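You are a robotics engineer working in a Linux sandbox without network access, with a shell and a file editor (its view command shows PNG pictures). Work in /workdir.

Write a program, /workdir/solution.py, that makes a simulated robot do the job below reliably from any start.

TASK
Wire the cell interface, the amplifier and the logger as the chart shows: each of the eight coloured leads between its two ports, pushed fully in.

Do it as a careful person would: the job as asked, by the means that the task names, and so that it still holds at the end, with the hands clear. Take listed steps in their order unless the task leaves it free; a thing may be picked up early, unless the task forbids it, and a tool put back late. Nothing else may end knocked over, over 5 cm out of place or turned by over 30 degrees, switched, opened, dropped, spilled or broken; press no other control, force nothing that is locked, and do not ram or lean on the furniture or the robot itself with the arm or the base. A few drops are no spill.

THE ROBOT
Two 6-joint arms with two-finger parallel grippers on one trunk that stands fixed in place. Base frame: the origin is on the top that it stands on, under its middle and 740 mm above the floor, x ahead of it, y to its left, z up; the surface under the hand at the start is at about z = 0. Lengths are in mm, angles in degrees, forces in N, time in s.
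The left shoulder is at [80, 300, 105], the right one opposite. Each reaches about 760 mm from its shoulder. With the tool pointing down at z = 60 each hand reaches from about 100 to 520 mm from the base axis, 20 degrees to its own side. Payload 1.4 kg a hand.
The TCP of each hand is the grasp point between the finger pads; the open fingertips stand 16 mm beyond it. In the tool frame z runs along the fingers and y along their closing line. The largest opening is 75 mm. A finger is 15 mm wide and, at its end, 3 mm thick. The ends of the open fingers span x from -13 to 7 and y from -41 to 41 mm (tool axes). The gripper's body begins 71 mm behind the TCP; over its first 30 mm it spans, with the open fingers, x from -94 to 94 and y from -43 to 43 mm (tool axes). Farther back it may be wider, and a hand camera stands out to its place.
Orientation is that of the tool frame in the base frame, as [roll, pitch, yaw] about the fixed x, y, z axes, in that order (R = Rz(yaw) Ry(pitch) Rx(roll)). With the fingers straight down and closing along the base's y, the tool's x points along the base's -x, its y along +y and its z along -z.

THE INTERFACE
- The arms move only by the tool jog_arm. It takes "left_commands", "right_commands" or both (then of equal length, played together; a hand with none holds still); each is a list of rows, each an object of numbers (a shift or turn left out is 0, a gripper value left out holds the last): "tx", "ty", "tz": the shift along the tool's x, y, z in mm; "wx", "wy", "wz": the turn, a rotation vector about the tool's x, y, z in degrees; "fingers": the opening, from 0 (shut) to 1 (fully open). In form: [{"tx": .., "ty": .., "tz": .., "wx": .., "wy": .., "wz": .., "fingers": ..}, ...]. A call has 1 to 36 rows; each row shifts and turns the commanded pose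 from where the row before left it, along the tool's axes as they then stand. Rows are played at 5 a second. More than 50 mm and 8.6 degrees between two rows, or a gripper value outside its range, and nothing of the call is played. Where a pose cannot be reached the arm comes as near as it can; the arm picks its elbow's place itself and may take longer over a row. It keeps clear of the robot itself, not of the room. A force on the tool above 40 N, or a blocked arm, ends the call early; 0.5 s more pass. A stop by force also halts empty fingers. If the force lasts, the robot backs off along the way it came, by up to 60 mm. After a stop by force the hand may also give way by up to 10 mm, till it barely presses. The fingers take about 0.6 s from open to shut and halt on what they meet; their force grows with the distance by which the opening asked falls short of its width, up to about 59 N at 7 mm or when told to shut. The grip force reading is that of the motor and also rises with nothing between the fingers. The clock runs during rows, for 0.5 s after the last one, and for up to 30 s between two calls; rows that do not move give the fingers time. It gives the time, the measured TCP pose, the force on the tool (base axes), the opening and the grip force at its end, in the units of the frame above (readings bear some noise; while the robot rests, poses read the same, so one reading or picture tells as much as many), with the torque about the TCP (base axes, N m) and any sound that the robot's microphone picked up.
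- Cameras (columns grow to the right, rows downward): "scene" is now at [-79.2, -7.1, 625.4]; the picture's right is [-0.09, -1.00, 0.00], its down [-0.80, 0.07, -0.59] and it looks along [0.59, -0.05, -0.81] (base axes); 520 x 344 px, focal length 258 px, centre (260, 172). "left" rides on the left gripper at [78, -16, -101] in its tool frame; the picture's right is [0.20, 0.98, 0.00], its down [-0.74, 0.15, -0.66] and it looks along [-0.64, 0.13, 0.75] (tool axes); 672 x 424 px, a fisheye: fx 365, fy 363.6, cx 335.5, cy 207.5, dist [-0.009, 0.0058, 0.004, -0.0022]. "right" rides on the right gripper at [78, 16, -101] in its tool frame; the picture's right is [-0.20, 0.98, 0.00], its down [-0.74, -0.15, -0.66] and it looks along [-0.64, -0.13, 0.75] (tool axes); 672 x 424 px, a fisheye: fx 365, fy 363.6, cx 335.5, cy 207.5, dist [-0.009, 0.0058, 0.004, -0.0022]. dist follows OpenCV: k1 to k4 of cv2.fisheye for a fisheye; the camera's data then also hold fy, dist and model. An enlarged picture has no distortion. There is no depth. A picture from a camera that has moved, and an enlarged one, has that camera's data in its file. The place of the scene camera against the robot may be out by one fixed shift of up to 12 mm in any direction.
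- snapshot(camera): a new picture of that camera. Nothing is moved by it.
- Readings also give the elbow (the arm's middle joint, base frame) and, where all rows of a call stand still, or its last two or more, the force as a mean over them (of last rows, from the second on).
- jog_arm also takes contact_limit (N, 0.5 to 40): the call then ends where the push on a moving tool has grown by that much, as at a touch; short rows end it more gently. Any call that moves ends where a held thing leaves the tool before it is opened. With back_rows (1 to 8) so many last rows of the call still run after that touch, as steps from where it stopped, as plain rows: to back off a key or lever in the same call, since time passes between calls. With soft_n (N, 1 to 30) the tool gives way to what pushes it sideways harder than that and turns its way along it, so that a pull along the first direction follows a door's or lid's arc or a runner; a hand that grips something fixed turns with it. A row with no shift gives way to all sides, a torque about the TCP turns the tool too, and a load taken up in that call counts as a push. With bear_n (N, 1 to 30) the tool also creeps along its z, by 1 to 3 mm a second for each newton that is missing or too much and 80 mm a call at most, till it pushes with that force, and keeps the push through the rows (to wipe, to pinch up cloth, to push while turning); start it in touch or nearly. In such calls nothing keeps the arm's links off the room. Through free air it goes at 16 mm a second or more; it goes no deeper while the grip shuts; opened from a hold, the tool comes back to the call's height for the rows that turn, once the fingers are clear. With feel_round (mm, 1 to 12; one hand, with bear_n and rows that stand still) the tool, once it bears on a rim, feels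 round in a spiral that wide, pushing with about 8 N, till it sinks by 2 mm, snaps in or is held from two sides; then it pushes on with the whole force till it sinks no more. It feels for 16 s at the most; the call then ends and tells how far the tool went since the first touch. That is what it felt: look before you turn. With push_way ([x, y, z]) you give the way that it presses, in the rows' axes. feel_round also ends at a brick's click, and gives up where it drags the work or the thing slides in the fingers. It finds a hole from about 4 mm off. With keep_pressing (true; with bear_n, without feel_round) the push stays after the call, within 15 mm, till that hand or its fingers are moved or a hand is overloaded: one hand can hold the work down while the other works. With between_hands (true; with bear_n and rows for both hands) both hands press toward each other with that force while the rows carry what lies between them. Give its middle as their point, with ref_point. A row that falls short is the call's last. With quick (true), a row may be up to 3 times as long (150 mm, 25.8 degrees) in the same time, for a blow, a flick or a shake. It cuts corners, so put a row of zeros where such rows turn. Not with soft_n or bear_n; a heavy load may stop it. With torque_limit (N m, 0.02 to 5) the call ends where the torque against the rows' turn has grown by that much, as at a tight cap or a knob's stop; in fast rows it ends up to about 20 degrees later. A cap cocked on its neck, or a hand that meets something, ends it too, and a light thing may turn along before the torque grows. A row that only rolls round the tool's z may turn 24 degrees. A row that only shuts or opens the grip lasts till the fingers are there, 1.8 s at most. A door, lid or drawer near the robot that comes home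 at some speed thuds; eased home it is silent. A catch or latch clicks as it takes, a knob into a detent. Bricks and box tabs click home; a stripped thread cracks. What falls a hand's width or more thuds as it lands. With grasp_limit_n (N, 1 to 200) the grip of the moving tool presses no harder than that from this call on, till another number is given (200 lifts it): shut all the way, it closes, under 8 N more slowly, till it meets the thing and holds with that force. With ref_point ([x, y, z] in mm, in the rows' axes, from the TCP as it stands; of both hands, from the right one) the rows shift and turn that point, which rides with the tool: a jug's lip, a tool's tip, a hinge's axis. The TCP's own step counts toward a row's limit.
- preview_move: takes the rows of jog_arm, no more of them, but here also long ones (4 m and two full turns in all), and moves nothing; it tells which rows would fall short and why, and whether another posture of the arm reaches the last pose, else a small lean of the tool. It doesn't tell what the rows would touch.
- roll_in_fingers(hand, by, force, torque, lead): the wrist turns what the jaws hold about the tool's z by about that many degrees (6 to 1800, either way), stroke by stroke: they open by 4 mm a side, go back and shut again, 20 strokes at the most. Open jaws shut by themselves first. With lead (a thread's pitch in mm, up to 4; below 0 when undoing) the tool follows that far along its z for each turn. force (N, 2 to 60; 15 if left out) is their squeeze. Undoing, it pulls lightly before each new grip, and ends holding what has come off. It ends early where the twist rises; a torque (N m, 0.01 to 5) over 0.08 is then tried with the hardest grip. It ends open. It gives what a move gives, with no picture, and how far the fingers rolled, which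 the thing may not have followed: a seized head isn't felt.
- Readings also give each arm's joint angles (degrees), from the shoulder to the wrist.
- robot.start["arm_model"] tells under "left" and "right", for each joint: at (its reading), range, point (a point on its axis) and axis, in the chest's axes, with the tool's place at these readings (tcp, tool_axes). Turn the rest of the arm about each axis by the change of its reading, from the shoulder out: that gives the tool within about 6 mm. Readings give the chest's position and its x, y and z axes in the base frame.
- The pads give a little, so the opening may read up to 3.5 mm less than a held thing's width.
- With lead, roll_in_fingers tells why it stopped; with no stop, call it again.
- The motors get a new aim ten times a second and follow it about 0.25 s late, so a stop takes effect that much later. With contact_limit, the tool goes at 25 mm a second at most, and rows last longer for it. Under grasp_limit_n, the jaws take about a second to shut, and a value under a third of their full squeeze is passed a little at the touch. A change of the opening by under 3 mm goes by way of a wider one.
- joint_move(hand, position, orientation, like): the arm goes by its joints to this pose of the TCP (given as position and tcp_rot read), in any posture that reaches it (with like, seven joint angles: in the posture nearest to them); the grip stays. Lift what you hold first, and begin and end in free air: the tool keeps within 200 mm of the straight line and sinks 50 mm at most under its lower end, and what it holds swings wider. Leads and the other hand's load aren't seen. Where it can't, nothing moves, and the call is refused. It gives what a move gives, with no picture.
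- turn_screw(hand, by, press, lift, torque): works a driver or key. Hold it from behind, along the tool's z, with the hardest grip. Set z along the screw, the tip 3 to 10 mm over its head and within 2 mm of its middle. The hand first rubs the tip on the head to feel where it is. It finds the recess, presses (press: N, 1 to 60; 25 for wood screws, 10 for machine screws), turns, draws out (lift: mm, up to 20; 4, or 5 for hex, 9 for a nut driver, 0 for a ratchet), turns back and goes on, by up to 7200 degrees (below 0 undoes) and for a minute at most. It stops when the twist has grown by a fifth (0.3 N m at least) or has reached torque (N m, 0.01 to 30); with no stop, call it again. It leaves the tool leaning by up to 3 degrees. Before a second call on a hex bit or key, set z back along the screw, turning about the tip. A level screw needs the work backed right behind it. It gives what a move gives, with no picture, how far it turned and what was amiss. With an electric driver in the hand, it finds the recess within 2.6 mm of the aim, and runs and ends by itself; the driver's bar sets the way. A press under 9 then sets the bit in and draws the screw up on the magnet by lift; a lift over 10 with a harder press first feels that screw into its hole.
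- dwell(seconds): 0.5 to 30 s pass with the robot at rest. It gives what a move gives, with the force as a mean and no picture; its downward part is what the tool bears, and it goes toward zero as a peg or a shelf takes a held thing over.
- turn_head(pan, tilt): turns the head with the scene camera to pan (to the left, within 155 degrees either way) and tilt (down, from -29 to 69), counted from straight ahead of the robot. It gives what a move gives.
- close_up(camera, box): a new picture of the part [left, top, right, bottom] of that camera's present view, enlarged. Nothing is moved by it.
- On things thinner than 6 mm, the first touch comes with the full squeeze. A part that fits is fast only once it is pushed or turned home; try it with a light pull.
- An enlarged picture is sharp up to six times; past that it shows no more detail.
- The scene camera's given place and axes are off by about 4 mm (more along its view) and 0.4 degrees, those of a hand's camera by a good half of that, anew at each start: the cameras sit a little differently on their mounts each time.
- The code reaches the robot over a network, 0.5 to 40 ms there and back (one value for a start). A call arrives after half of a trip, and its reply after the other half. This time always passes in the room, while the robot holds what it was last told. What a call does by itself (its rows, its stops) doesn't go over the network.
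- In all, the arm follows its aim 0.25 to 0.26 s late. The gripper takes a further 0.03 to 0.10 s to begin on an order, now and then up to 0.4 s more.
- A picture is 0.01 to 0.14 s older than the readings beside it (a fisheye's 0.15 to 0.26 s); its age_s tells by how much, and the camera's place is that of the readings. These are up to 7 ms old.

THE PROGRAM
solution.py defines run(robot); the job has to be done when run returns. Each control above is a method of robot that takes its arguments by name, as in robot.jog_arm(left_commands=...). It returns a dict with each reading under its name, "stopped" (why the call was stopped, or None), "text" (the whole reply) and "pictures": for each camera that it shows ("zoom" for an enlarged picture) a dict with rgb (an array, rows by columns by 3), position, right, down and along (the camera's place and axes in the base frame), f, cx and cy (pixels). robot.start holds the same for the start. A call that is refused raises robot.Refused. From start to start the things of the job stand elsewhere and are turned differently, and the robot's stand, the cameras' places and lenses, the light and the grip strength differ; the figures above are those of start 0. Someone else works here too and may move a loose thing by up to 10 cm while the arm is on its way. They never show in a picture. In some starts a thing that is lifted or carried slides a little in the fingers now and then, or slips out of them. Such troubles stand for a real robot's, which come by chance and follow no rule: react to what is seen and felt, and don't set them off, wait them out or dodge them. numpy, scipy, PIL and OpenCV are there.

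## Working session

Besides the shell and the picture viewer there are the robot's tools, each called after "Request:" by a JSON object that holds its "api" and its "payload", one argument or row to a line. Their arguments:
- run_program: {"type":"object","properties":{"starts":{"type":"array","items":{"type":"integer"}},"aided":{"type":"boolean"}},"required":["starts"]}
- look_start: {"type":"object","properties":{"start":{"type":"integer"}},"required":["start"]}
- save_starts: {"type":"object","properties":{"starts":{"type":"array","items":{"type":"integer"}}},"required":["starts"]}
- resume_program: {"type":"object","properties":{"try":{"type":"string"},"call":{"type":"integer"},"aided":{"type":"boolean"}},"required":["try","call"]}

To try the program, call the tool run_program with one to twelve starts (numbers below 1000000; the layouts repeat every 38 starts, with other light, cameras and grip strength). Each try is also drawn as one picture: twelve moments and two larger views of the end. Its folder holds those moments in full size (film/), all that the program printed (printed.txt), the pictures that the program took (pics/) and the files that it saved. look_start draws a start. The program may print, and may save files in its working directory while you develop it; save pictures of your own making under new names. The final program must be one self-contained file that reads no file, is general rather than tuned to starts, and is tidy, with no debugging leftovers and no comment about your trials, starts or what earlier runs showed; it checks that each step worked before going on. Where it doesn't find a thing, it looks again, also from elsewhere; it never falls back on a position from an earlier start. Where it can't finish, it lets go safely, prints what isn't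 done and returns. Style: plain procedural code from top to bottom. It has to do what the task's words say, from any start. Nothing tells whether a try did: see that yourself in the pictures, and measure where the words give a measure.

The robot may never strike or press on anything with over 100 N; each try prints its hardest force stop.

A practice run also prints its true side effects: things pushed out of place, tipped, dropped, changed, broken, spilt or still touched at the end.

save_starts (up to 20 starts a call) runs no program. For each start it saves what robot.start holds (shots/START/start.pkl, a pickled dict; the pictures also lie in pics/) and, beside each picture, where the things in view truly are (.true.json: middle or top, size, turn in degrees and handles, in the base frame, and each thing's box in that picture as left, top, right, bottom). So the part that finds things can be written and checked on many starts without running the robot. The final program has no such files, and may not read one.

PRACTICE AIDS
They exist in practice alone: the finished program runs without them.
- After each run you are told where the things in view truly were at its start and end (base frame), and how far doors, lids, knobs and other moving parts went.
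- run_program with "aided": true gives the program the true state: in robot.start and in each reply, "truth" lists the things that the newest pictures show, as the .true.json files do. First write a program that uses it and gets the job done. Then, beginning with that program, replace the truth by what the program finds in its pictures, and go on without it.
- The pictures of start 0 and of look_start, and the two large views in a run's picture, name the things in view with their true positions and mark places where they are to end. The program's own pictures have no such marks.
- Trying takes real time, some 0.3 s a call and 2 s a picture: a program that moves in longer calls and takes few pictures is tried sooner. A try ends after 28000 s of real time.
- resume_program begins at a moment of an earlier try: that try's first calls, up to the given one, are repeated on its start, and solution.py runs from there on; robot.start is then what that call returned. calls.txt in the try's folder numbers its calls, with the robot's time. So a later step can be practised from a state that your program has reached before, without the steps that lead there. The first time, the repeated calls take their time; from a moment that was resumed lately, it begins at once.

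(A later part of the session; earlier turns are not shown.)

```bash
cd /workdir; wc -l parts/*.py dev/debug.py; cat parts/p1_geometry.py parts/p2_edges.py
```

```text
  155 parts/p1_geometry.py
  180 parts/p2_edges.py
  318 parts/p3_belief.py
  162 parts/p4_motion.py
  168 parts/p5_handling.py
  251 parts/p6_plan.py
  131 dev/debug.py
 1365 total
from collections import Counter
from contextlib import suppress
from types import SimpleNamespace

import cv2
import numpy as np
from scipy.spatial.transform import Rotation

# Lengths are in mm, angles in degrees, poses are 4x4 matrices.

# The chart: the two ports of each lead, as (box, place counted from the left).
INTERFACE, AMPLIFIER, LOGGER = 0, 1, 2
CHART = {
    'red': [(INTERFACE, 0), (AMPLIFIER, 1)],      # FX - 2
    'orange': [(INTERFACE, 1), (AMPLIFIER, 0)],   # FY - 1
    'yellow': [(INTERFACE, 2), (AMPLIFIER, 3)],   # FZ - 4
    'green': [(INTERFACE, 3), (AMPLIFIER, 2)],    # MX - 3
    'blue': [(INTERFACE, 4), (AMPLIFIER, 5)],     # MY - 6
    'purple': [(INTERFACE, 5), (AMPLIFIER, 4)],   # MZ - 5
    'white': [(AMPLIFIER, 6), (LOGGER, 0)],       # OUT - IN
    'black': [(AMPLIFIER, 7), (LOGGER, 1)],       # SYNC - TRIG
}

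HUES = {'red': 33, 'orange': 56, 'yellow': 78, 'green': 162, 'blue': 249, 'purple': 306}

# A box's frame sits in its first port, with x into the box and z up.
PORTS, BOX_HEIGHT, BOX_DEPTH = (6, 8, 2), (84, 94, 84), 125
PITCH, PORT_Z, DISC, PANEL_RIM = 32.0, 41.0, 12.05, 25.0

# A plug's frame sits in the middle of its square body, with x toward the pin.
HALF, TIP, COLLAR, TAIL, CABLE = 7.0, 29.7, 16.0, -21.0, 335.0

# The arms. Joint angles are counted alike for both, from the base to the wrist.
SIDE = {'left': 1, 'right': -1}
UPPER_ARM, FOREARM, FOREARM_BEND, WRIST = 264.0, 252.24, 13.76, 74.0
WRIST_TO_TCP = np.array([44.2, 0.0, 166.7])
JOINT_LOW = np.array([-140, -84, 12, -84, -82, -114.0])
JOINT_HIGH = np.array([140, 110, 168, 84, 82, 114.0])
PARKED = np.array([0, -38, 100, 13, 0, 0.0])
FULL_OPENING = 75.0
LEAN = 42   # with this lean the fingers clear a panel and the camera clears the table


class Trouble(Exception):
    """A step did not work; the hand withdraws and the scene is looked at anew."""


# ---------------------------------------------------------------- geometry

def turn(x=0.0, y=0.0, z=0.0):
    """Rotation matrix of a rotation vector."""
    return cv2.Rodrigues(np.radians([x, y, z]))[0]


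def pose(rotation=np.eye(3), place=(0, 0, 0)):
    T = np.eye(4)
    T[:3, :3], T[:3, 3] = rotation, place
    return T


def inverse(T):
    return pose(T[:3, :3].T, -T[:3, :3].T @ T[:3, 3])


def apply(T, points):
    return np.asarray(points) @ T[:3, :3].T + T[:3, 3]


def from_vector(v):
    return pose(turn(*v[3:]), v[:3])


def to_vector(T):
    return np.r_[T[:3, 3], Rotation.from_matrix(T[:3, :3]).as_rotvec(degrees=True)]


def shifted(T, shift):
    return pose(T[:3, :3], T[:3, 3] + shift)


def level_pose(place, heading):
    return pose(turn(z=heading), place)


def heading_of(T):
    return np.degrees(np.arctan2(T[1, 0], T[0, 0]))


def tool_pose(place, heading, lean):
    """Fingers down, their tips leaning forward along the heading, the camera behind."""
    return pose(turn(z=heading) @ turn(y=180 - lean), place)


def links(hand, q):
    """Shoulder, elbow, end of the forearm, wrist point, and the pose of the tool."""
    angles = np.radians([q[1], q[1] + q[2] - FOREARM_BEND, q[1] + q[2] + q[3]])
    lengths = np.array([UPPER_ARM, FOREARM, WRIST])
    out = np.cumsum(np.r_[20, lengths * np.sin(angles)])
    up = np.cumsum(np.r_[105, lengths * np.cos(angles)])
    swing = turn(z=q[0])
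    points = np.c_[out, 0 * out, up] @ swing.T + [60, 300 * SIDE[hand], 0]
    R = swing @ turn(y=q[1] + q[2] + q[3]) @ turn(x=q[4]) @ turn(z=q[5])
    return points, pose(R, points[3] + R @ WRIST_TO_TCP)


def forward(hand, q):
    return links(hand, q)[1]


def jacobian(hand, q, point):
    """How a point of the tool moves with each joint, in mm a radian."""
    points, T = links(hand, q)
    across = turn(z=q[0])[:, 1]
    axes = np.array([[0, 0, 1], across, across, across, T[:3, :3] @ turn(z=-q[5])[:, 0], T[:3, 2]])
    return np.cross(axes, apply(T, point) - np.array([[60, 300 * SIDE[hand], 0], *points, points[3]])).T


def joints_for(hand, T):
    """Joint angles for a tool pose; the elbow is straight where the pose is too far off."""
    w = T[:3, 3] - T[:3, :3] @ WRIST_TO_TCP - [60, 300 * SIDE[hand], 105]
    swing = np.degrees(np.arctan2(w[1], w[0]))
    M = turn(z=-swing) @ T[:3, :3]
    pitch = np.arctan2(M[0, 2], M[2, 2]) % (2 * np.pi)
    out, up = np.hypot(w[0], w[1]) - 20 - WRIST * np.sin(pitch), w[2] - WRIST * np.cos(pitch)
    bend = np.arccos(np.clip((out ** 2 + up ** 2 - UPPER_ARM ** 2 - FOREARM ** 2)
                             / (2 * UPPER_ARM * FOREARM), -1, 1))
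    shoulder = np.degrees(np.arctan2(out, up)
                          - np.arctan2(FOREARM * np.sin(bend), UPPER_ARM + FOREARM * np.cos(bend)))
    elbow = np.degrees(bend) + FOREARM_BEND
    return np.array([swing, shoulder, elbow, np.degrees(pitch) - shoulder - elbow,
                     np.degrees(np.arcsin(np.clip(-M[1, 2], -1, 1))),
                     np.degrees(np.arctan2(M[1, 0], M[1, 1]))])


def read_pose(reply, hand):
    return pose(Rotation.from_euler('xyz', reply[hand + '_tcp_rot'], degrees=True).as_matrix(),
                reply[hand + '_position'])


def grid_of(*axes):
    return np.stack(np.meshgrid(*axes, indexing='ij'), -1).astype(float)


def points_of(*axes):
    return grid_of(*axes).reshape(-1, len(axes))


def steps(reach, step):
    return np.arange(-round(reach / step), round(reach / step) + 1) * step


def box_span(box):
    """The lowest and the highest corner of a box, in its frame."""
    return np.array([[0, -PANEL_RIM - PITCH * (PORTS[box] - 1), -PORT_Z],
                     [BOX_DEPTH, PANEL_RIM, BOX_HEIGHT[box] - PORT_Z]])


# ---------------------------------------------------------------- matching shapes to pictures

def given_pose(picture):
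    return pose(np.array([picture['right'], picture['down'], picture['along']]).T, picture['position'])


def pixels(picture, points):
    """Where points show in an undistorted picture, whose camera stands at picture['pose']."""
    local = apply(inverse(picture['pose']), points)
    return local[..., :2] / np.maximum(local[..., 2:], 1.0) * picture['f'] + [picture['cx'], picture['cy']]


def sample(image, at):
    at = np.asarray(at, np.float32)
    return cv2.remap(image, at[..., 0], at[..., 1], cv2.INTER_LINEAR)


def crop(picture, point, half):
    left, top = np.maximum(pixels(picture, point) - half, 0).astype(int)
    return dict(picture, rgb=picture['rgb'][top:top + 2 * half, left:left + 2 * half],
                cx=picture['cx'] - left, cy=picture['cy'] - top)


def silhouettes(picture, solids):
    """1 where the picture shows one of the convex solids, each given by its corners."""
    mask = np.zeros(picture['rgb'].shape[:2], np.uint8)
    for corners in solids:
        cv2.fillConvexPoly(mask, cv2.convexHull(pixels(picture, corners).clip(-9999, 9999).astype(np.int32)), 1)
    return mask


def logarithm(picture, blur):
    return cv2.GaussianBlur(np.log(picture['rgb'].astype(np.float32) + 8), (0, 0), blur)


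def edge_field(picture, blur, crisp=False):
    """The way across the edge at each pixel, as a vector at twice its angle; short if it is faint.

    With crisp, smooth shading does not count as an edge.
    """
    (gx, gy), (wx, wy) = [[cv2.Sobel(image, -1, k, 1 - k) / 8 for k in (1, 0)]
                          for image in (logarithm(picture, blur), logarithm(picture, 2.5 * blur))]
    field = np.dstack([(gx * gx - gy * gy).sum(2), (2 * gx * gy).sum(2)])
    field /= np.linalg.norm(field, axis=2, keepdims=True) + (0.03 / blur) ** 2
    if crisp:
        field *= np.clip(2 - 2 * (gx * wx + gy * wy).sum(2) / ((gx * gx + gy * gy).sum(2) + 1e-9), 0, 1)[..., None]
    return field


def normals_in(picture, points, tangents):
    along = pixels(picture, points + 0.1 * tangents) - pixels(picture, points)
    along /= np.linalg.norm(along, axis=-1, keepdims=True) + 1e-9
    return np.stack([along[..., 1], -along[..., 0]], -1)


def edge_scores(picture, field, T, outline, shifts):
    """How well an outline at the pose T lies on the picture's edges, for each of the shifts."""
    points, tangents = apply(T, outline[0]), outline[1] @ T[:3, :3].T
    across = normals_in(picture, points + shifts.mean(0), tangents)
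    wanted = np.c_[across[:, 0] ** 2 - across[:, 1] ** 2, 2 * across[:, 0] * across[:, 1]]
    found = sample(field, pixels(picture, points + shifts[:, None]))
    return np.maximum(np.einsum('spk,pk->sp', found, wanted), 0).mean(1)


def fit_edges(picture, start, outline, reaches, give):
    """Moves a pose till its outline lies on the edges. give: how far it may be off, in its own axes.

    Returns the pose, the information that the picture holds about it, and the share of the outline found.
    """
    image, (points, tangents) = logarithm(picture, 1.0), outline
    firmness, moved = np.diag(1 / np.square(give)), np.zeros(6)
    for reach in reaches:
        T = start @ from_vector(moved)
        at = pixels(picture, apply(T, points))
        across = normals_in(picture, apply(T, points), tangents @ T[:3, :3].T)
        offsets = steps(reach + 1, 0.5)
        lines = sample(image, at[:, None] + offsets[:, None] * across[:, None])
        slope, offsets = np.linalg.norm(lines[:, 2:] - lines[:, :-2], axis=2), offsets[2:-2]
        before, here, after = slope[:, :-2], slope[:, 1:-1], slope[:, 2:]
        peaks = np.sqrt(here) * ((here >= before) & (here >= after)) * np.exp(-(offsets / reach) ** 2)
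        best = (np.arange(len(at)), peaks.argmax(1))
        bend = np.minimum(before[best] - 2 * here[best] + after[best], -1e-6)
        target = (at * across).sum(1) + offsets[best[1]] + 0.25 * (before[best] - after[best]) / bend
        inside = np.all((at > reach + 2) & (at < np.array(image.shape[1::-1]) - reach - 3), 1)
        seen = inside & (peaks[best] > 0) & (here[best] > 0.012)
        for _ in range(3):
            misses = np.array([(pixels(picture, apply(start @ from_vector(moved + nudge), points)) * across).sum(1)
                               - target for nudge in np.r_[np.zeros((1, 6)), 0.01 * np.eye(6)]])
            miss, slopes = misses[0], (misses[1:] - misses[0]) / 0.01
            weight = 0.5 * seen / (1 + (miss / max(0.7, reach / 3)) ** 2) ** 2
            information = (slopes * weight) @ slopes.T
            moved -= np.linalg.solve(information + firmness, slopes @ (weight * miss) + firmness @ moved)
    return start @ from_vector(moved), information, np.mean(seen & (abs(miss) < 1)) / max(inside.mean(), 0.2)


def disc_outline(places, dots=40):
    """Points on the rims of the discs at these places in a row, and the rims' directions there."""
    angle = np.tile(np.arange(dots) * 2 * np.pi / dots, len(places))
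    middle = -PITCH * np.repeat(places, dots)
    return (np.c_[0 * angle, middle + DISC * np.cos(angle), DISC * np.sin(angle)],
            np.c_[0 * angle, -np.sin(angle), np.cos(angle)])


def behind_body(points, eye):
    """Which points a plug's body hides from the eye; all in the plug's frame."""
    way = eye - points
    way /= np.linalg.norm(way, axis=1, keepdims=True)
    walls = (np.array([[[-10.5, -6.6, -6.6]], [[10.0, 6.6, 6.6]]]) - points) / (way + 1e-9)
    return walls.max(0).min(1) > np.maximum(walls.min(0).max(1), 0)


def plug_outline(eye, spacing):
    """Points on the edges of a plug that show from the eye, and the edges' directions there."""
    profile = np.array([(-12, 0), (-12, 5), (-10, HALF), (10, HALF), (11.2, 5.8), (11.2, 0)])
    rise = np.diff(profile, axis=0)
    sides = [turn(x=90 * k) for k in range(4)]
    facing = [[(R.T @ eye - [x, 0, half]) @ [-dh, 0, dx] > 0 for (x, half), (dx, dh) in zip(profile, rise)]
              for R in sides]
    edges = []
    for k, R in enumerate(sides):
        for i, (x, half) in enumerate(profile[1:-1], 1):
            if facing[k][i - 1] or facing[k][i]:
                edges.append((R @ [x, -half, half], R @ [x, half, half]))
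            if i < 4 and (facing[k][i] or facing[k - 1][i]):
                edges.append((R @ [x, half, half], R @ profile[i + 1, [0, 1, 1]]))
    aside = np.array([0, -eye[2], eye[1]]) / np.hypot(eye[1], eye[2])
    for x0, r0, x1, r1 in ((TAIL, 2.9, -12, 4.3), (11.2, 6, COLLAR, 6), (COLLAR, 1.75, TIP - 2, 1.75)):
        edges += [([x0, 0, 0] + sign * r0 * aside, [x1, 0, 0] + sign * r1 * aside) for sign in (1, -1)]
    points, tangents = [], []
    for a, b in edges:
        length = np.linalg.norm(b - a)
        count = round(length * np.linalg.norm(np.cross(b - a, eye)) / length / np.linalg.norm(eye) / spacing)
        points += [a + (b - a) * (k + 0.5) / count for k in range(count)]
        tangents += [(b - a) / length] * count
    shown = ~behind_body(np.array(points), eye)
    return np.array(points)[shown], np.array(tangents)[shown]


def eye_of(picture, T):
    return apply(inverse(T), picture['pose'][:3, 3])


def colour_masks(rgb, ground):
    """For each lead, where a picture has its colour; ground is the colour of the bare table."""
    ratio = (rgb + np.float32(1)) / (ground + np.float32(1))
    red, green, blue = ratio[..., 0], ratio[..., 1], ratio[..., 2]
    a, b, light = 0.866 * (red - green), (red + green) / 2 - blue, ratio.max(2)
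    hue, vivid = np.degrees(np.arctan2(b, a)), np.hypot(a, b) / light
    masks = {colour: (vivid > 0.28) & (abs((hue - middle + 180) % 360 - 180) < (11 if middle < 90 else 25))
             for colour, middle in HUES.items()}
    masks['white'] = (vivid < 0.22) & (light > 1.2)
    masks['black'] = (vivid < 0.3) & (light < 0.6)
    return masks


def colour_scores(picture, mask, T, shifts):
    """How well a plug at T fits a mask, for each shift: filled body and tail, bare pin and flanks."""
    body = points_of(steps(8, 4), steps(5, 5), steps(5, 5))
    tail = points_of([-14, -17, -20, -23], [0], [0])
    pin = points_of([14, 17, 20, 23], [0], [0])
    flanks = points_of(steps(8, 4), [-10, 10], [-3, 3])
    scores = 0
    for points, weight in ((body, 1.0), (tail, 0.25), (pin, -0.25), (flanks, -0.3)):
        points = points if points is body else points[~behind_body(points, eye_of(picture, T))]
        if len(points):
            scores = scores + weight * sample(mask, pixels(picture, apply(T, points) + shifts[:, None])).mean(1)
    return scores


def search_plug(picture, field, mask, poses, shifts, spacing=2.0):
    """Each of the poses with its best shift, as (score, pose), the best first. mask may be None."""
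    found = []
    for T in poses:
        scores = edge_scores(picture, field, T, plug_outline(eye_of(picture, T), spacing), shifts)
        if mask is not None:
            scores = scores + colour_scores(picture, mask, T, shifts)
        found.append((scores.max(), shifted(T, shifts[scores.argmax()])))
    return sorted(found, key=lambda pair: -pair[0])
```

```bash
cd /workdir; cat parts/p3_belief.py
```

```text
# ---------------------------------------------------------------- calibration

# One Kalman filter holds, for each arm, the offsets of its joints, their sag under the hand's weight and
# the error of its camera's mount; then the error of the scene camera; then x, y and heading of each box.
ARM_AT, MOUNT_AT, BOXES_AT = {'left': 0, 'right': 18}, {'left': 12, 'right': 30, 'scene': 36}, 42
ARM_DOUBT = [1.5, 2, 2, 2, 2, 2.5] + [1] * 6 + [0.7, 0.7, 1, 0.25, 0.25, 0.25]
FIRST_DOUBT = ARM_DOUBT * 2 + [7, 7, 8, 0.5, 0.5, 0.5] + [30, 30, 8] * 3


def joint_errors(belief, hand, q):
    offsets, sags = belief[ARM_AT[hand]:ARM_AT[hand] + 12].reshape(2, 6)
    return offsets + sags * jacobian(hand, q, [-30, 0, -110])[2] / 300


def true_pose(belief, hand, read):
    q = joints_for(hand, read)
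    return forward(hand, q + joint_errors(belief, hand, q))


def reading_for(belief, hand, T):
    """What the arm reads when its tool truly is at T."""
    q = joints_for(hand, T)
    return forward(hand, q - joint_errors(belief, hand, q - joint_errors(belief, hand, q)))


def where(job, hand):
    return true_pose(job.belief, hand, read_pose(job.reply, hand))


def camera_pose(job, belief, picture):
    camera = picture['camera']
    error = from_vector(belief[MOUNT_AT[camera]:MOUNT_AT[camera] + 6])
    if camera == 'scene':
        return given_pose(picture) @ error
    return true_pose(belief, camera, picture['read']) @ job.mount[camera] @ error


def port_pose(belief, port):
    x, y, heading = belief[BOXES_AT + 3 * port[0]:][:3]
    return level_pose([x, y, PORT_Z], heading) @ pose(place=[0, -PITCH * port[1], 0])


def seat_pose(job, port):
    """The pose of a plug that is fully in."""
    return port_pose(job.belief, port) @ pose(place=[-COLLAR, 0, 0])


def learn(job, picture, port, seen, information):
    """Corrects the belief by the pose at which a picture showed a port."""
    measured = inverse(picture['pose']) @ seen

    def miss(belief):
        return to_vector(inverse(measured) @ inverse(camera_pose(job, belief, picture)) @ port_pose(belief, port))

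    belief, at = job.belief, MOUNT_AT[picture['camera']]
    for _ in range(2):
        missed = miss(belief)
        slopes = np.array([miss(belief + nudge) - missed for nudge in 0.01 * np.eye(len(belief))]).T / 0.01
        play = slopes[:, at:at + 6] * ([0.6, 0.6, 0.6, 0.3, 0.3, 0.3] if picture['camera'] in SIDE else 0.03)
        noise = (2 * np.linalg.inv(information + 1e-3 * np.eye(6)) + play @ play.T
                 + np.diag([0.5, 0.2, 0.5, 0.3, 1.0, 0.4]) ** 2)
        gain = job.doubt @ slopes.T @ np.linalg.inv(slopes @ job.doubt @ slopes.T + noise)
        belief = job.belief - gain @ (missed - slopes @ (belief - job.belief))
    job.belief, job.doubt = belief, job.doubt - gain @ slopes @ job.doubt


# ---------------------------------------------------------------- the view from the head

TABLE = grid_of(np.arange(0, 560), np.arange(-780, 781), [HALF])[:, :, 0]


def scene_view(job, region, focus=900):
    """One sharp picture of a region (a list of points), pieced together from enlargements."""
    whole = dict(job.robot.snapshot(camera='scene')['pictures']['scene'], camera='scene')
    whole['pose'] = camera_pose(job, job.belief, whole)
    size, zoom = np.array(whole['rgb'].shape[1::-1]), focus / whole['f']
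    at, last = pixels(whole, region) * zoom, np.floor(size * zoom - size)
    low = np.clip(at.min(0), 0, last).astype(int)
    high = np.clip(at.max(0) - size, low, last).astype(int)
    view = dict(whole, rgb=np.zeros((*(high - low + size)[::-1], 3), np.uint8), f=focus,
                cx=whole['cx'] * zoom - low[0], cy=whole['cy'] * zoom - low[1])
    for corner in points_of(*[np.linspace(a, b, int(np.ceil((b - a) / (n - 6))) + 1)
                              for a, b, n in zip(low, high, size)]):
        tile = job.robot.close_up(camera='scene', box=(np.r_[corner, corner + size] / zoom).tolist())
        tile = tile['pictures']['zoom']
        scale = focus / tile['f']
        place = np.array([[scale, 0, view['cx'] - scale * tile['cx']], [0, scale, view['cy'] - scale * tile['cy']]])
        cv2.warpAffine(tile['rgb'], place, view['rgb'].shape[1::-1], view['rgb'], cv2.INTER_LINEAR,
                       cv2.BORDER_TRANSPARENT)
    return view


def table_view(job):
    sides = (-750, 750) if job.wall is None else (job.wall, job.wall + 1200)
    return scene_view(job, [[x, y, z] for x, z in ((25, 0), (500, 90)) for y in sides])


def find_boxes(view):
    """The poses of the three boxes, by the rows of discs on their panels; None if one is missing."""
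    step, field = 1.5, edge_field(view, 1.2)
    spots = grid_of(np.arange(280, 540, step), np.arange(-540, 580, step), [PORT_Z])[:, :, 0]
    discs = {}
    for heading in range(-30, 31, 15):
        T, outline = level_pose((0, 0, 0), heading), disc_outline([0], 20)
        score = np.hstack([edge_scores(view, field, T, outline, strip.reshape(-1, 3)).reshape(strip.shape[:2])
                           for strip in np.array_split(spots, 24, axis=1)])
        discs[heading] = cv2.GaussianBlur(cv2.dilate(score, np.ones((3, 3))), (0, 0), 0.8)
    light = sum(sample(logarithm(view, 1.5).mean(2), pixels(view, spots + [0, y, 0])) for y in (-7, 7)) / 2

    def at_port(image, heading, place):
        way = turn(z=heading)[1::-1, 1] * PITCH / step
        return cv2.warpAffine(image, np.c_[np.eye(2), place * way], image.shape[::-1])

    boxes = {}
    for box in (AMPLIFIER, INTERFACE, LOGGER):
        allowed, best = 1, 0.7
        if box != AMPLIFIER:
            beside = apply(inverse(boxes[AMPLIFIER]), spots)
            gap = beside[..., 1] - 5 * PITCH if box == INTERFACE else -beside[..., 1] - 7 * PITCH
            allowed = (gap > 35) & (gap < 160) & (abs(beside[..., 0]) < 120)
        for heading in range(-36, 37):
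            score = np.mean([at_port(discs[round(heading / 15) * 15], heading, k) for k in range(PORTS[box])], 0)
            if box == AMPLIFIER:   # its last two discs are white and black
                score += 0.15 * np.clip(at_port(light, heading, 6) - at_port(light, heading, 7), 0, 1)
            score *= allowed
            if score.max() > best:
                best, boxes[box] = score.max(), level_pose(spots.reshape(-1, 3)[score.argmax()], heading)
        if box not in boxes:
            return None
    return boxes


def find_wall(view):
    """The y of the line where the table meets the wall on the right."""
    strip = TABLE[200:, :420] * [1, 1, 0]
    at = pixels(view, strip)
    slope = abs(cv2.Sobel(sample(logarithm(view, 1.0).mean(2), at), -1, 1, 0))
    return strip[0, np.median(slope * (at[..., 0] < view['rgb'].shape[1] - 5), axis=0).argmax(), 1]


def hidden_table(job, view):
    """Where the boxes or the plugs in them hide the table, and where the robot's black and white parts do."""
    rack = [apply(port_pose(job.belief, (box, 0)), points_of(*box_span(box).T)) for box in range(3)]
    rack += [apply(seat_pose(job, port), points_of([-14, 16], [-8, 8], [-8, 8])) for port in job.seated]
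    robot = [points_of([-50, 50], [-50, 50], [0, 40])]
    for hand, side in SIDE.items():
        robot.append(np.concatenate([joint + points_of(*[[-38, 38]] * 3) for joint in links(hand, PARKED)[0][:2]]))
        robot.append(points_of([20, 97], [195 * side, 350 * side], [0, 5]))
        robot.append(points_of([-20, 118], [258 * side, 342 * side], [0, 140]))
    at = pixels(view, TABLE)
    outside = (TABLE[..., 1] < job.wall + 8) | (TABLE[..., 1] > job.wall + 1180)
    return (sample(1 - silhouettes(view, rack), at) == 0) | outside, sample(silhouettes(view, robot), at) > 0


def survey(job):
    """Looks at the table: the view, the colour of the bare table, and for each lead a map of where it lies."""
    view = table_view(job)
    above = sample(view['rgb'], pixels(view, TABLE))
    ground, (rack, robot) = cv2.medianBlur(above, 51), hidden_table(job, view)
    leads = {colour: (mask & ~rack & (~robot | (colour in HUES))).astype(np.float32)
             for colour, mask in colour_masks(above, ground).items()}
    return SimpleNamespace(view=view, ground=ground, leads=leads)


def find_plugs(job, table, colour):
    """The loose plugs of a lead."""
    filled, found, plugs = cv2.GaussianBlur(table.leads[colour], (0, 0), 5), [], []
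    shifts = points_of(steps(6, 1.5), steps(6, 1.5), [0])
    while filled.max() > 0.48 and len(found) < 10:
        spot = np.unravel_index(filled.argmax(), filled.shape)
        cv2.circle(filled, spot[::-1], 19, 0, -1)
        near = crop(table.view, TABLE[spot], 60)
        field, mask = edge_field(near, 1.0), colour_masks(near['rgb'], table.ground[spot])[colour].astype(np.float32)
        T = search_plug(near, field, mask, [level_pose(TABLE[spot], h) for h in range(0, 360, 12)], shifts)[0][1]
        found.append(search_plug(near, field, mask, [T @ pose(turn(z=h)) for h in steps(9, 3)], shifts / 3, 1.0)[0])
    for score, T in sorted(found, key=lambda pair: -pair[0]):
        if score > 1.15 and all(np.linalg.norm(T[:3, 3] - other.pose[:3, 3]) > 15 for other in plugs):
            plugs.append(SimpleNamespace(colour=colour, pose=T, score=score))
    return plugs[:sum(port not in job.seated for port in CHART[colour])]


def on_table(image, points):
    """The values of a map of the table at some points."""
    return sample(image, (np.asarray(points) - TABLE[0, 0])[None, :, 1::-1])[0]


# ---------------------------------------------------------------- the view from a hand

FINGER = np.array([(7, 16, 3), (-5, 16, 3), (7, -12, 7), (-31, -12, 7), (7, -56, 25), (-52, -34, 16)])  # x, z, thick


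def hand_view(job, hand, point, half):
    """An enlarged picture from a hand's camera, round a point given in the tool's frame."""
    whole = job.robot.start['pictures'][hand]
    way = apply(inverse(job.mount[hand]), point)
    aside = np.hypot(way[0], way[1]) + 1e-9
    middle = way[:2] / aside * np.arctan2(aside, way[2]) * whole['f'] + [whole['cx'], whole['cy']]
    middle = np.clip(middle, half, np.array(whole['rgb'].shape[1::-1]) - half)
    picture = job.robot.close_up(camera=hand, box=np.r_[middle - half, middle + half].tolist())['pictures']['zoom']
    picture = dict(picture, camera=hand, read=given_pose(picture) @ inverse(job.given_mount[hand]))
    return dict(picture, pose=camera_pose(job, job.belief, picture), tool=true_pose(job.belief, hand, picture['read']))


def measure_mount(job, hand):
    """Finds where a hand's camera truly sits, by the tips of the open fingers against the wall."""
    tips = np.array([[7, 39.2, 16], [7, -39.2, 16]])
    picture = dict(hand_view(job, hand, tips.mean(0), 150), pose=job.mount[hand])
    grey, sums, targets = cv2.GaussianBlur(picture['rgb'].mean(2), (0, 0), 1), 0, 0
    for tip, (u, v) in zip(tips, pixels(picture, tips).astype(int)):
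        left, top = max(u - 60, 0), max(v - 60, 0)
        window = grey[top:v + 60, left:u + 60]
        dark = window < (np.median(window[:10]) + np.percentile(window, 2)) / 2
        row = np.argmax(dark.sum(1) >= 4)
        if row == 0:
            return
        column = np.nonzero(dark[row:row + 4])[1].mean()
        ray = job.mount[hand][:3, :3] @ [left + column - picture['cx'], top + row - picture['cy'], picture['f']]
        across = np.eye(3) - np.outer(ray, ray) / (ray @ ray)
        sums, targets = sums + across, targets + across @ tip
    place = np.linalg.solve(sums, targets)
    if np.linalg.norm(place - job.mount[hand][:3, 3]) < 12:
        job.mount[hand] = pose(job.mount[hand][:3, :3], place)


def unhidden(job, picture, T, outline, plugs=()):
    """The part of an outline at the pose T that neither the fingers nor these plugs hide."""
    half = job.reply[picture['camera'] + '_gripper_width'] / 2
    solids = [apply(picture['tool'], [(x, side * (half + y), z) for x, z, thick in FINGER for y in (0, thick)])
              for side in (1, -1)]
    solids += [apply(plug, points_of([-12, 15], [-7.5, 7.5], [-7.5, 7.5])) for plug in plugs]
    shown = sample(1 - silhouettes(picture, solids), pixels(picture, apply(T, outline[0]))[None])[0] > 0
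    return outline[0][shown], outline[1][shown]


def sight_port(job, picture, port, expected, reach, plugs=()):
    """The pose of a port in a hand's picture, and the information on it. reach: how far off it may be."""
    plugs = [*plugs, *(expected @ inverse(port_pose(job.belief, port)) @ seat_pose(job, other)
                       for other in job.seated)]
    places = np.arange(PORTS[port[0]]) - port[1]
    outline = unhidden(job, picture, expected, disc_outline(places, 16 if reach > 15 else 40), plugs)
    if len(outline[0]) < 12:
        raise Trouble('the panel is hidden')
    step = 1.5 if reach > 15 else 0.5
    scale = picture['f'] / np.linalg.norm(eye_of(picture, expected))
    field = edge_field(picture, 0.7 * step * scale)
    shifts = points_of([0], steps(reach, step), steps(reach, step)) @ expected[:3, :3].T
    toward = -eye_of(picture, expected) / np.linalg.norm(eye_of(picture, expected))
    best = -1
    for depth, roll in points_of(steps(reach / 2, 3 * reach / 8 + 2), steps(reach / 6, 2)):
        T = expected @ pose(turn(*(roll * toward)), depth * toward)
        scores = edge_scores(picture, field, T, outline, shifts)
        if scores.max() > best:
            best, found = scores.max(), shifted(T, shifts[scores.argmax()])
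    outline = unhidden(job, picture, found, disc_outline(places, 60), plugs)
    loose = reach / 10 + 0.7
    found, information, share = fit_edges(picture, found, outline, (6, 4, 3, 2, 2), (5, 5, 5, loose, loose, loose))
    if share < 0.4:
        raise Trouble('the panel is not seen well')
    return found, information


def fit_plug(job, picture, mask, poses, shifts, give):
    """Searches the poses with the shifts for a plug and fits the best finds; returns a score and the pose."""
    scale = picture['f'] / np.linalg.norm(eye_of(picture, poses[0]))
    fine, fitted = edge_field(picture, 0.2 * scale, True), []
    for _, T in search_plug(picture, edge_field(picture, 0.45 * scale, True), mask, poses, shifts, 1.5)[:4]:
        for reaches in ((10, 7, 5), (4, 3, 2, 2)):
            outline = unhidden(job, picture, T, plug_outline(eye_of(picture, T), 0.7))
            if len(outline[0]) > 40:
                T = fit_edges(picture, T, outline, reaches, give)[0]
        fitted.append(T)
    return search_plug(picture, fine, None, fitted, np.zeros((1, 3)), 0.7)[0]


def sight_lying_plug(job, picture, plug):
    """The pose of a plug on the table in a hand's picture. It may lie tilted on another lead."""
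    around = apply(plug.pose, points_of(steps(30, 5), [-25, -20, -15, 15, 20, 25], [-HALF]))
    ground = np.median(sample(picture['rgb'], pixels(picture, around)[None])[0], axis=0)
    masks = colour_masks(picture['rgb'], ground)
    mask = masks[plug.colour] if plug.colour != 'white' else ~np.any([masks[c] for c in masks if c != 'white'], 0)
    mask = 0.4 * cv2.GaussianBlur(mask.astype(np.float32), (0, 0), 2)
    shifts = points_of(steps(14, 0.8), steps(12, 0.8), [0]) @ plug.pose[:3, :3].T
    best = (0, None)
    for tilts in ([(0, 0)], points_of(steps(30, 15), steps(12, 12))):
        poses = [plug.pose @ pose(turn(z=h) @ turn(y=pitch) @ turn(x=roll))
                 for roll, pitch in tilts for h in steps(18, 6 if len(tilts) == 1 else 9)]
        best = max(best, fit_plug(job, picture, mask, poses, shifts, (3, 3, 3, 6, 5, 5)), key=lambda pair: pair[0])
        if best[0] > 0.55:
            break
    if best[0] < 0.36:
        raise Trouble('the plug is not where it was')
    return best[1]


def sight_held_plug(job, picture, grip):
    """The pose of the held plug in the tool's frame: its place by its back, its tilt by the far edge of its top."""
    start = picture['tool'] @ grip
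    picture = crop(picture, start[:3, 3], 150)
    field, eye = edge_field(picture, 1.5, True), eye_of(picture, start)
    points, tangents = plug_outline(eye, 0.7)
    back = tuple(part[abs(points[:, 0] + 11) < 1.1] for part in (points, tangents))
    shifts, best = points_of([0], steps(2, 0.2), steps(6, 0.2)) @ start[:3, :3].T, -1
    for depth in steps(8, 2):
        T = start @ pose(place=-depth * eye / np.linalg.norm(eye))
        scores = edge_scores(picture, field, T, back, shifts) - 0.0006 * depth ** 2
        if scores.max() > best:
            best, found = scores.max(), shifted(T, shifts[scores.argmax()])
    found = fit_edges(picture, found, back, (3, 2, 2), (2, 1, 2, 0.7, 0.1, 0.1))[0]
    far, hinge = (points_of([10], steps(4.5, 0.5), [HALF]), np.tile([0, 1.0, 0], (19, 1))), pose(place=[-10, 0, HALF])
    tilted = {pitch: found @ hinge @ pose(turn(y=pitch)) @ inverse(hinge) for pitch in steps(14, 0.25)}
    T = tilted[max(tilted, key=lambda pitch: edge_scores(picture, field, tilted[pitch], far, np.zeros((1, 3)))[0]
                   * (0.45 + 0.55 * np.exp(-(pitch / 5) ** 2)) * (eye_of(picture, tilted[pitch])[2] > HALF + 5))]
    outline = unhidden(job, picture, T, plug_outline(eye_of(picture, T), 0.5))
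    if best < 0.33 or len(outline[0]) < 40:
        raise Trouble('the plug is not seen well in the fingers')
    return inverse(picture['tool']) @ fit_edges(picture, T, outline, (2, 2), (2, 1, 2, 0.7, 3, 0.4))[0]
```

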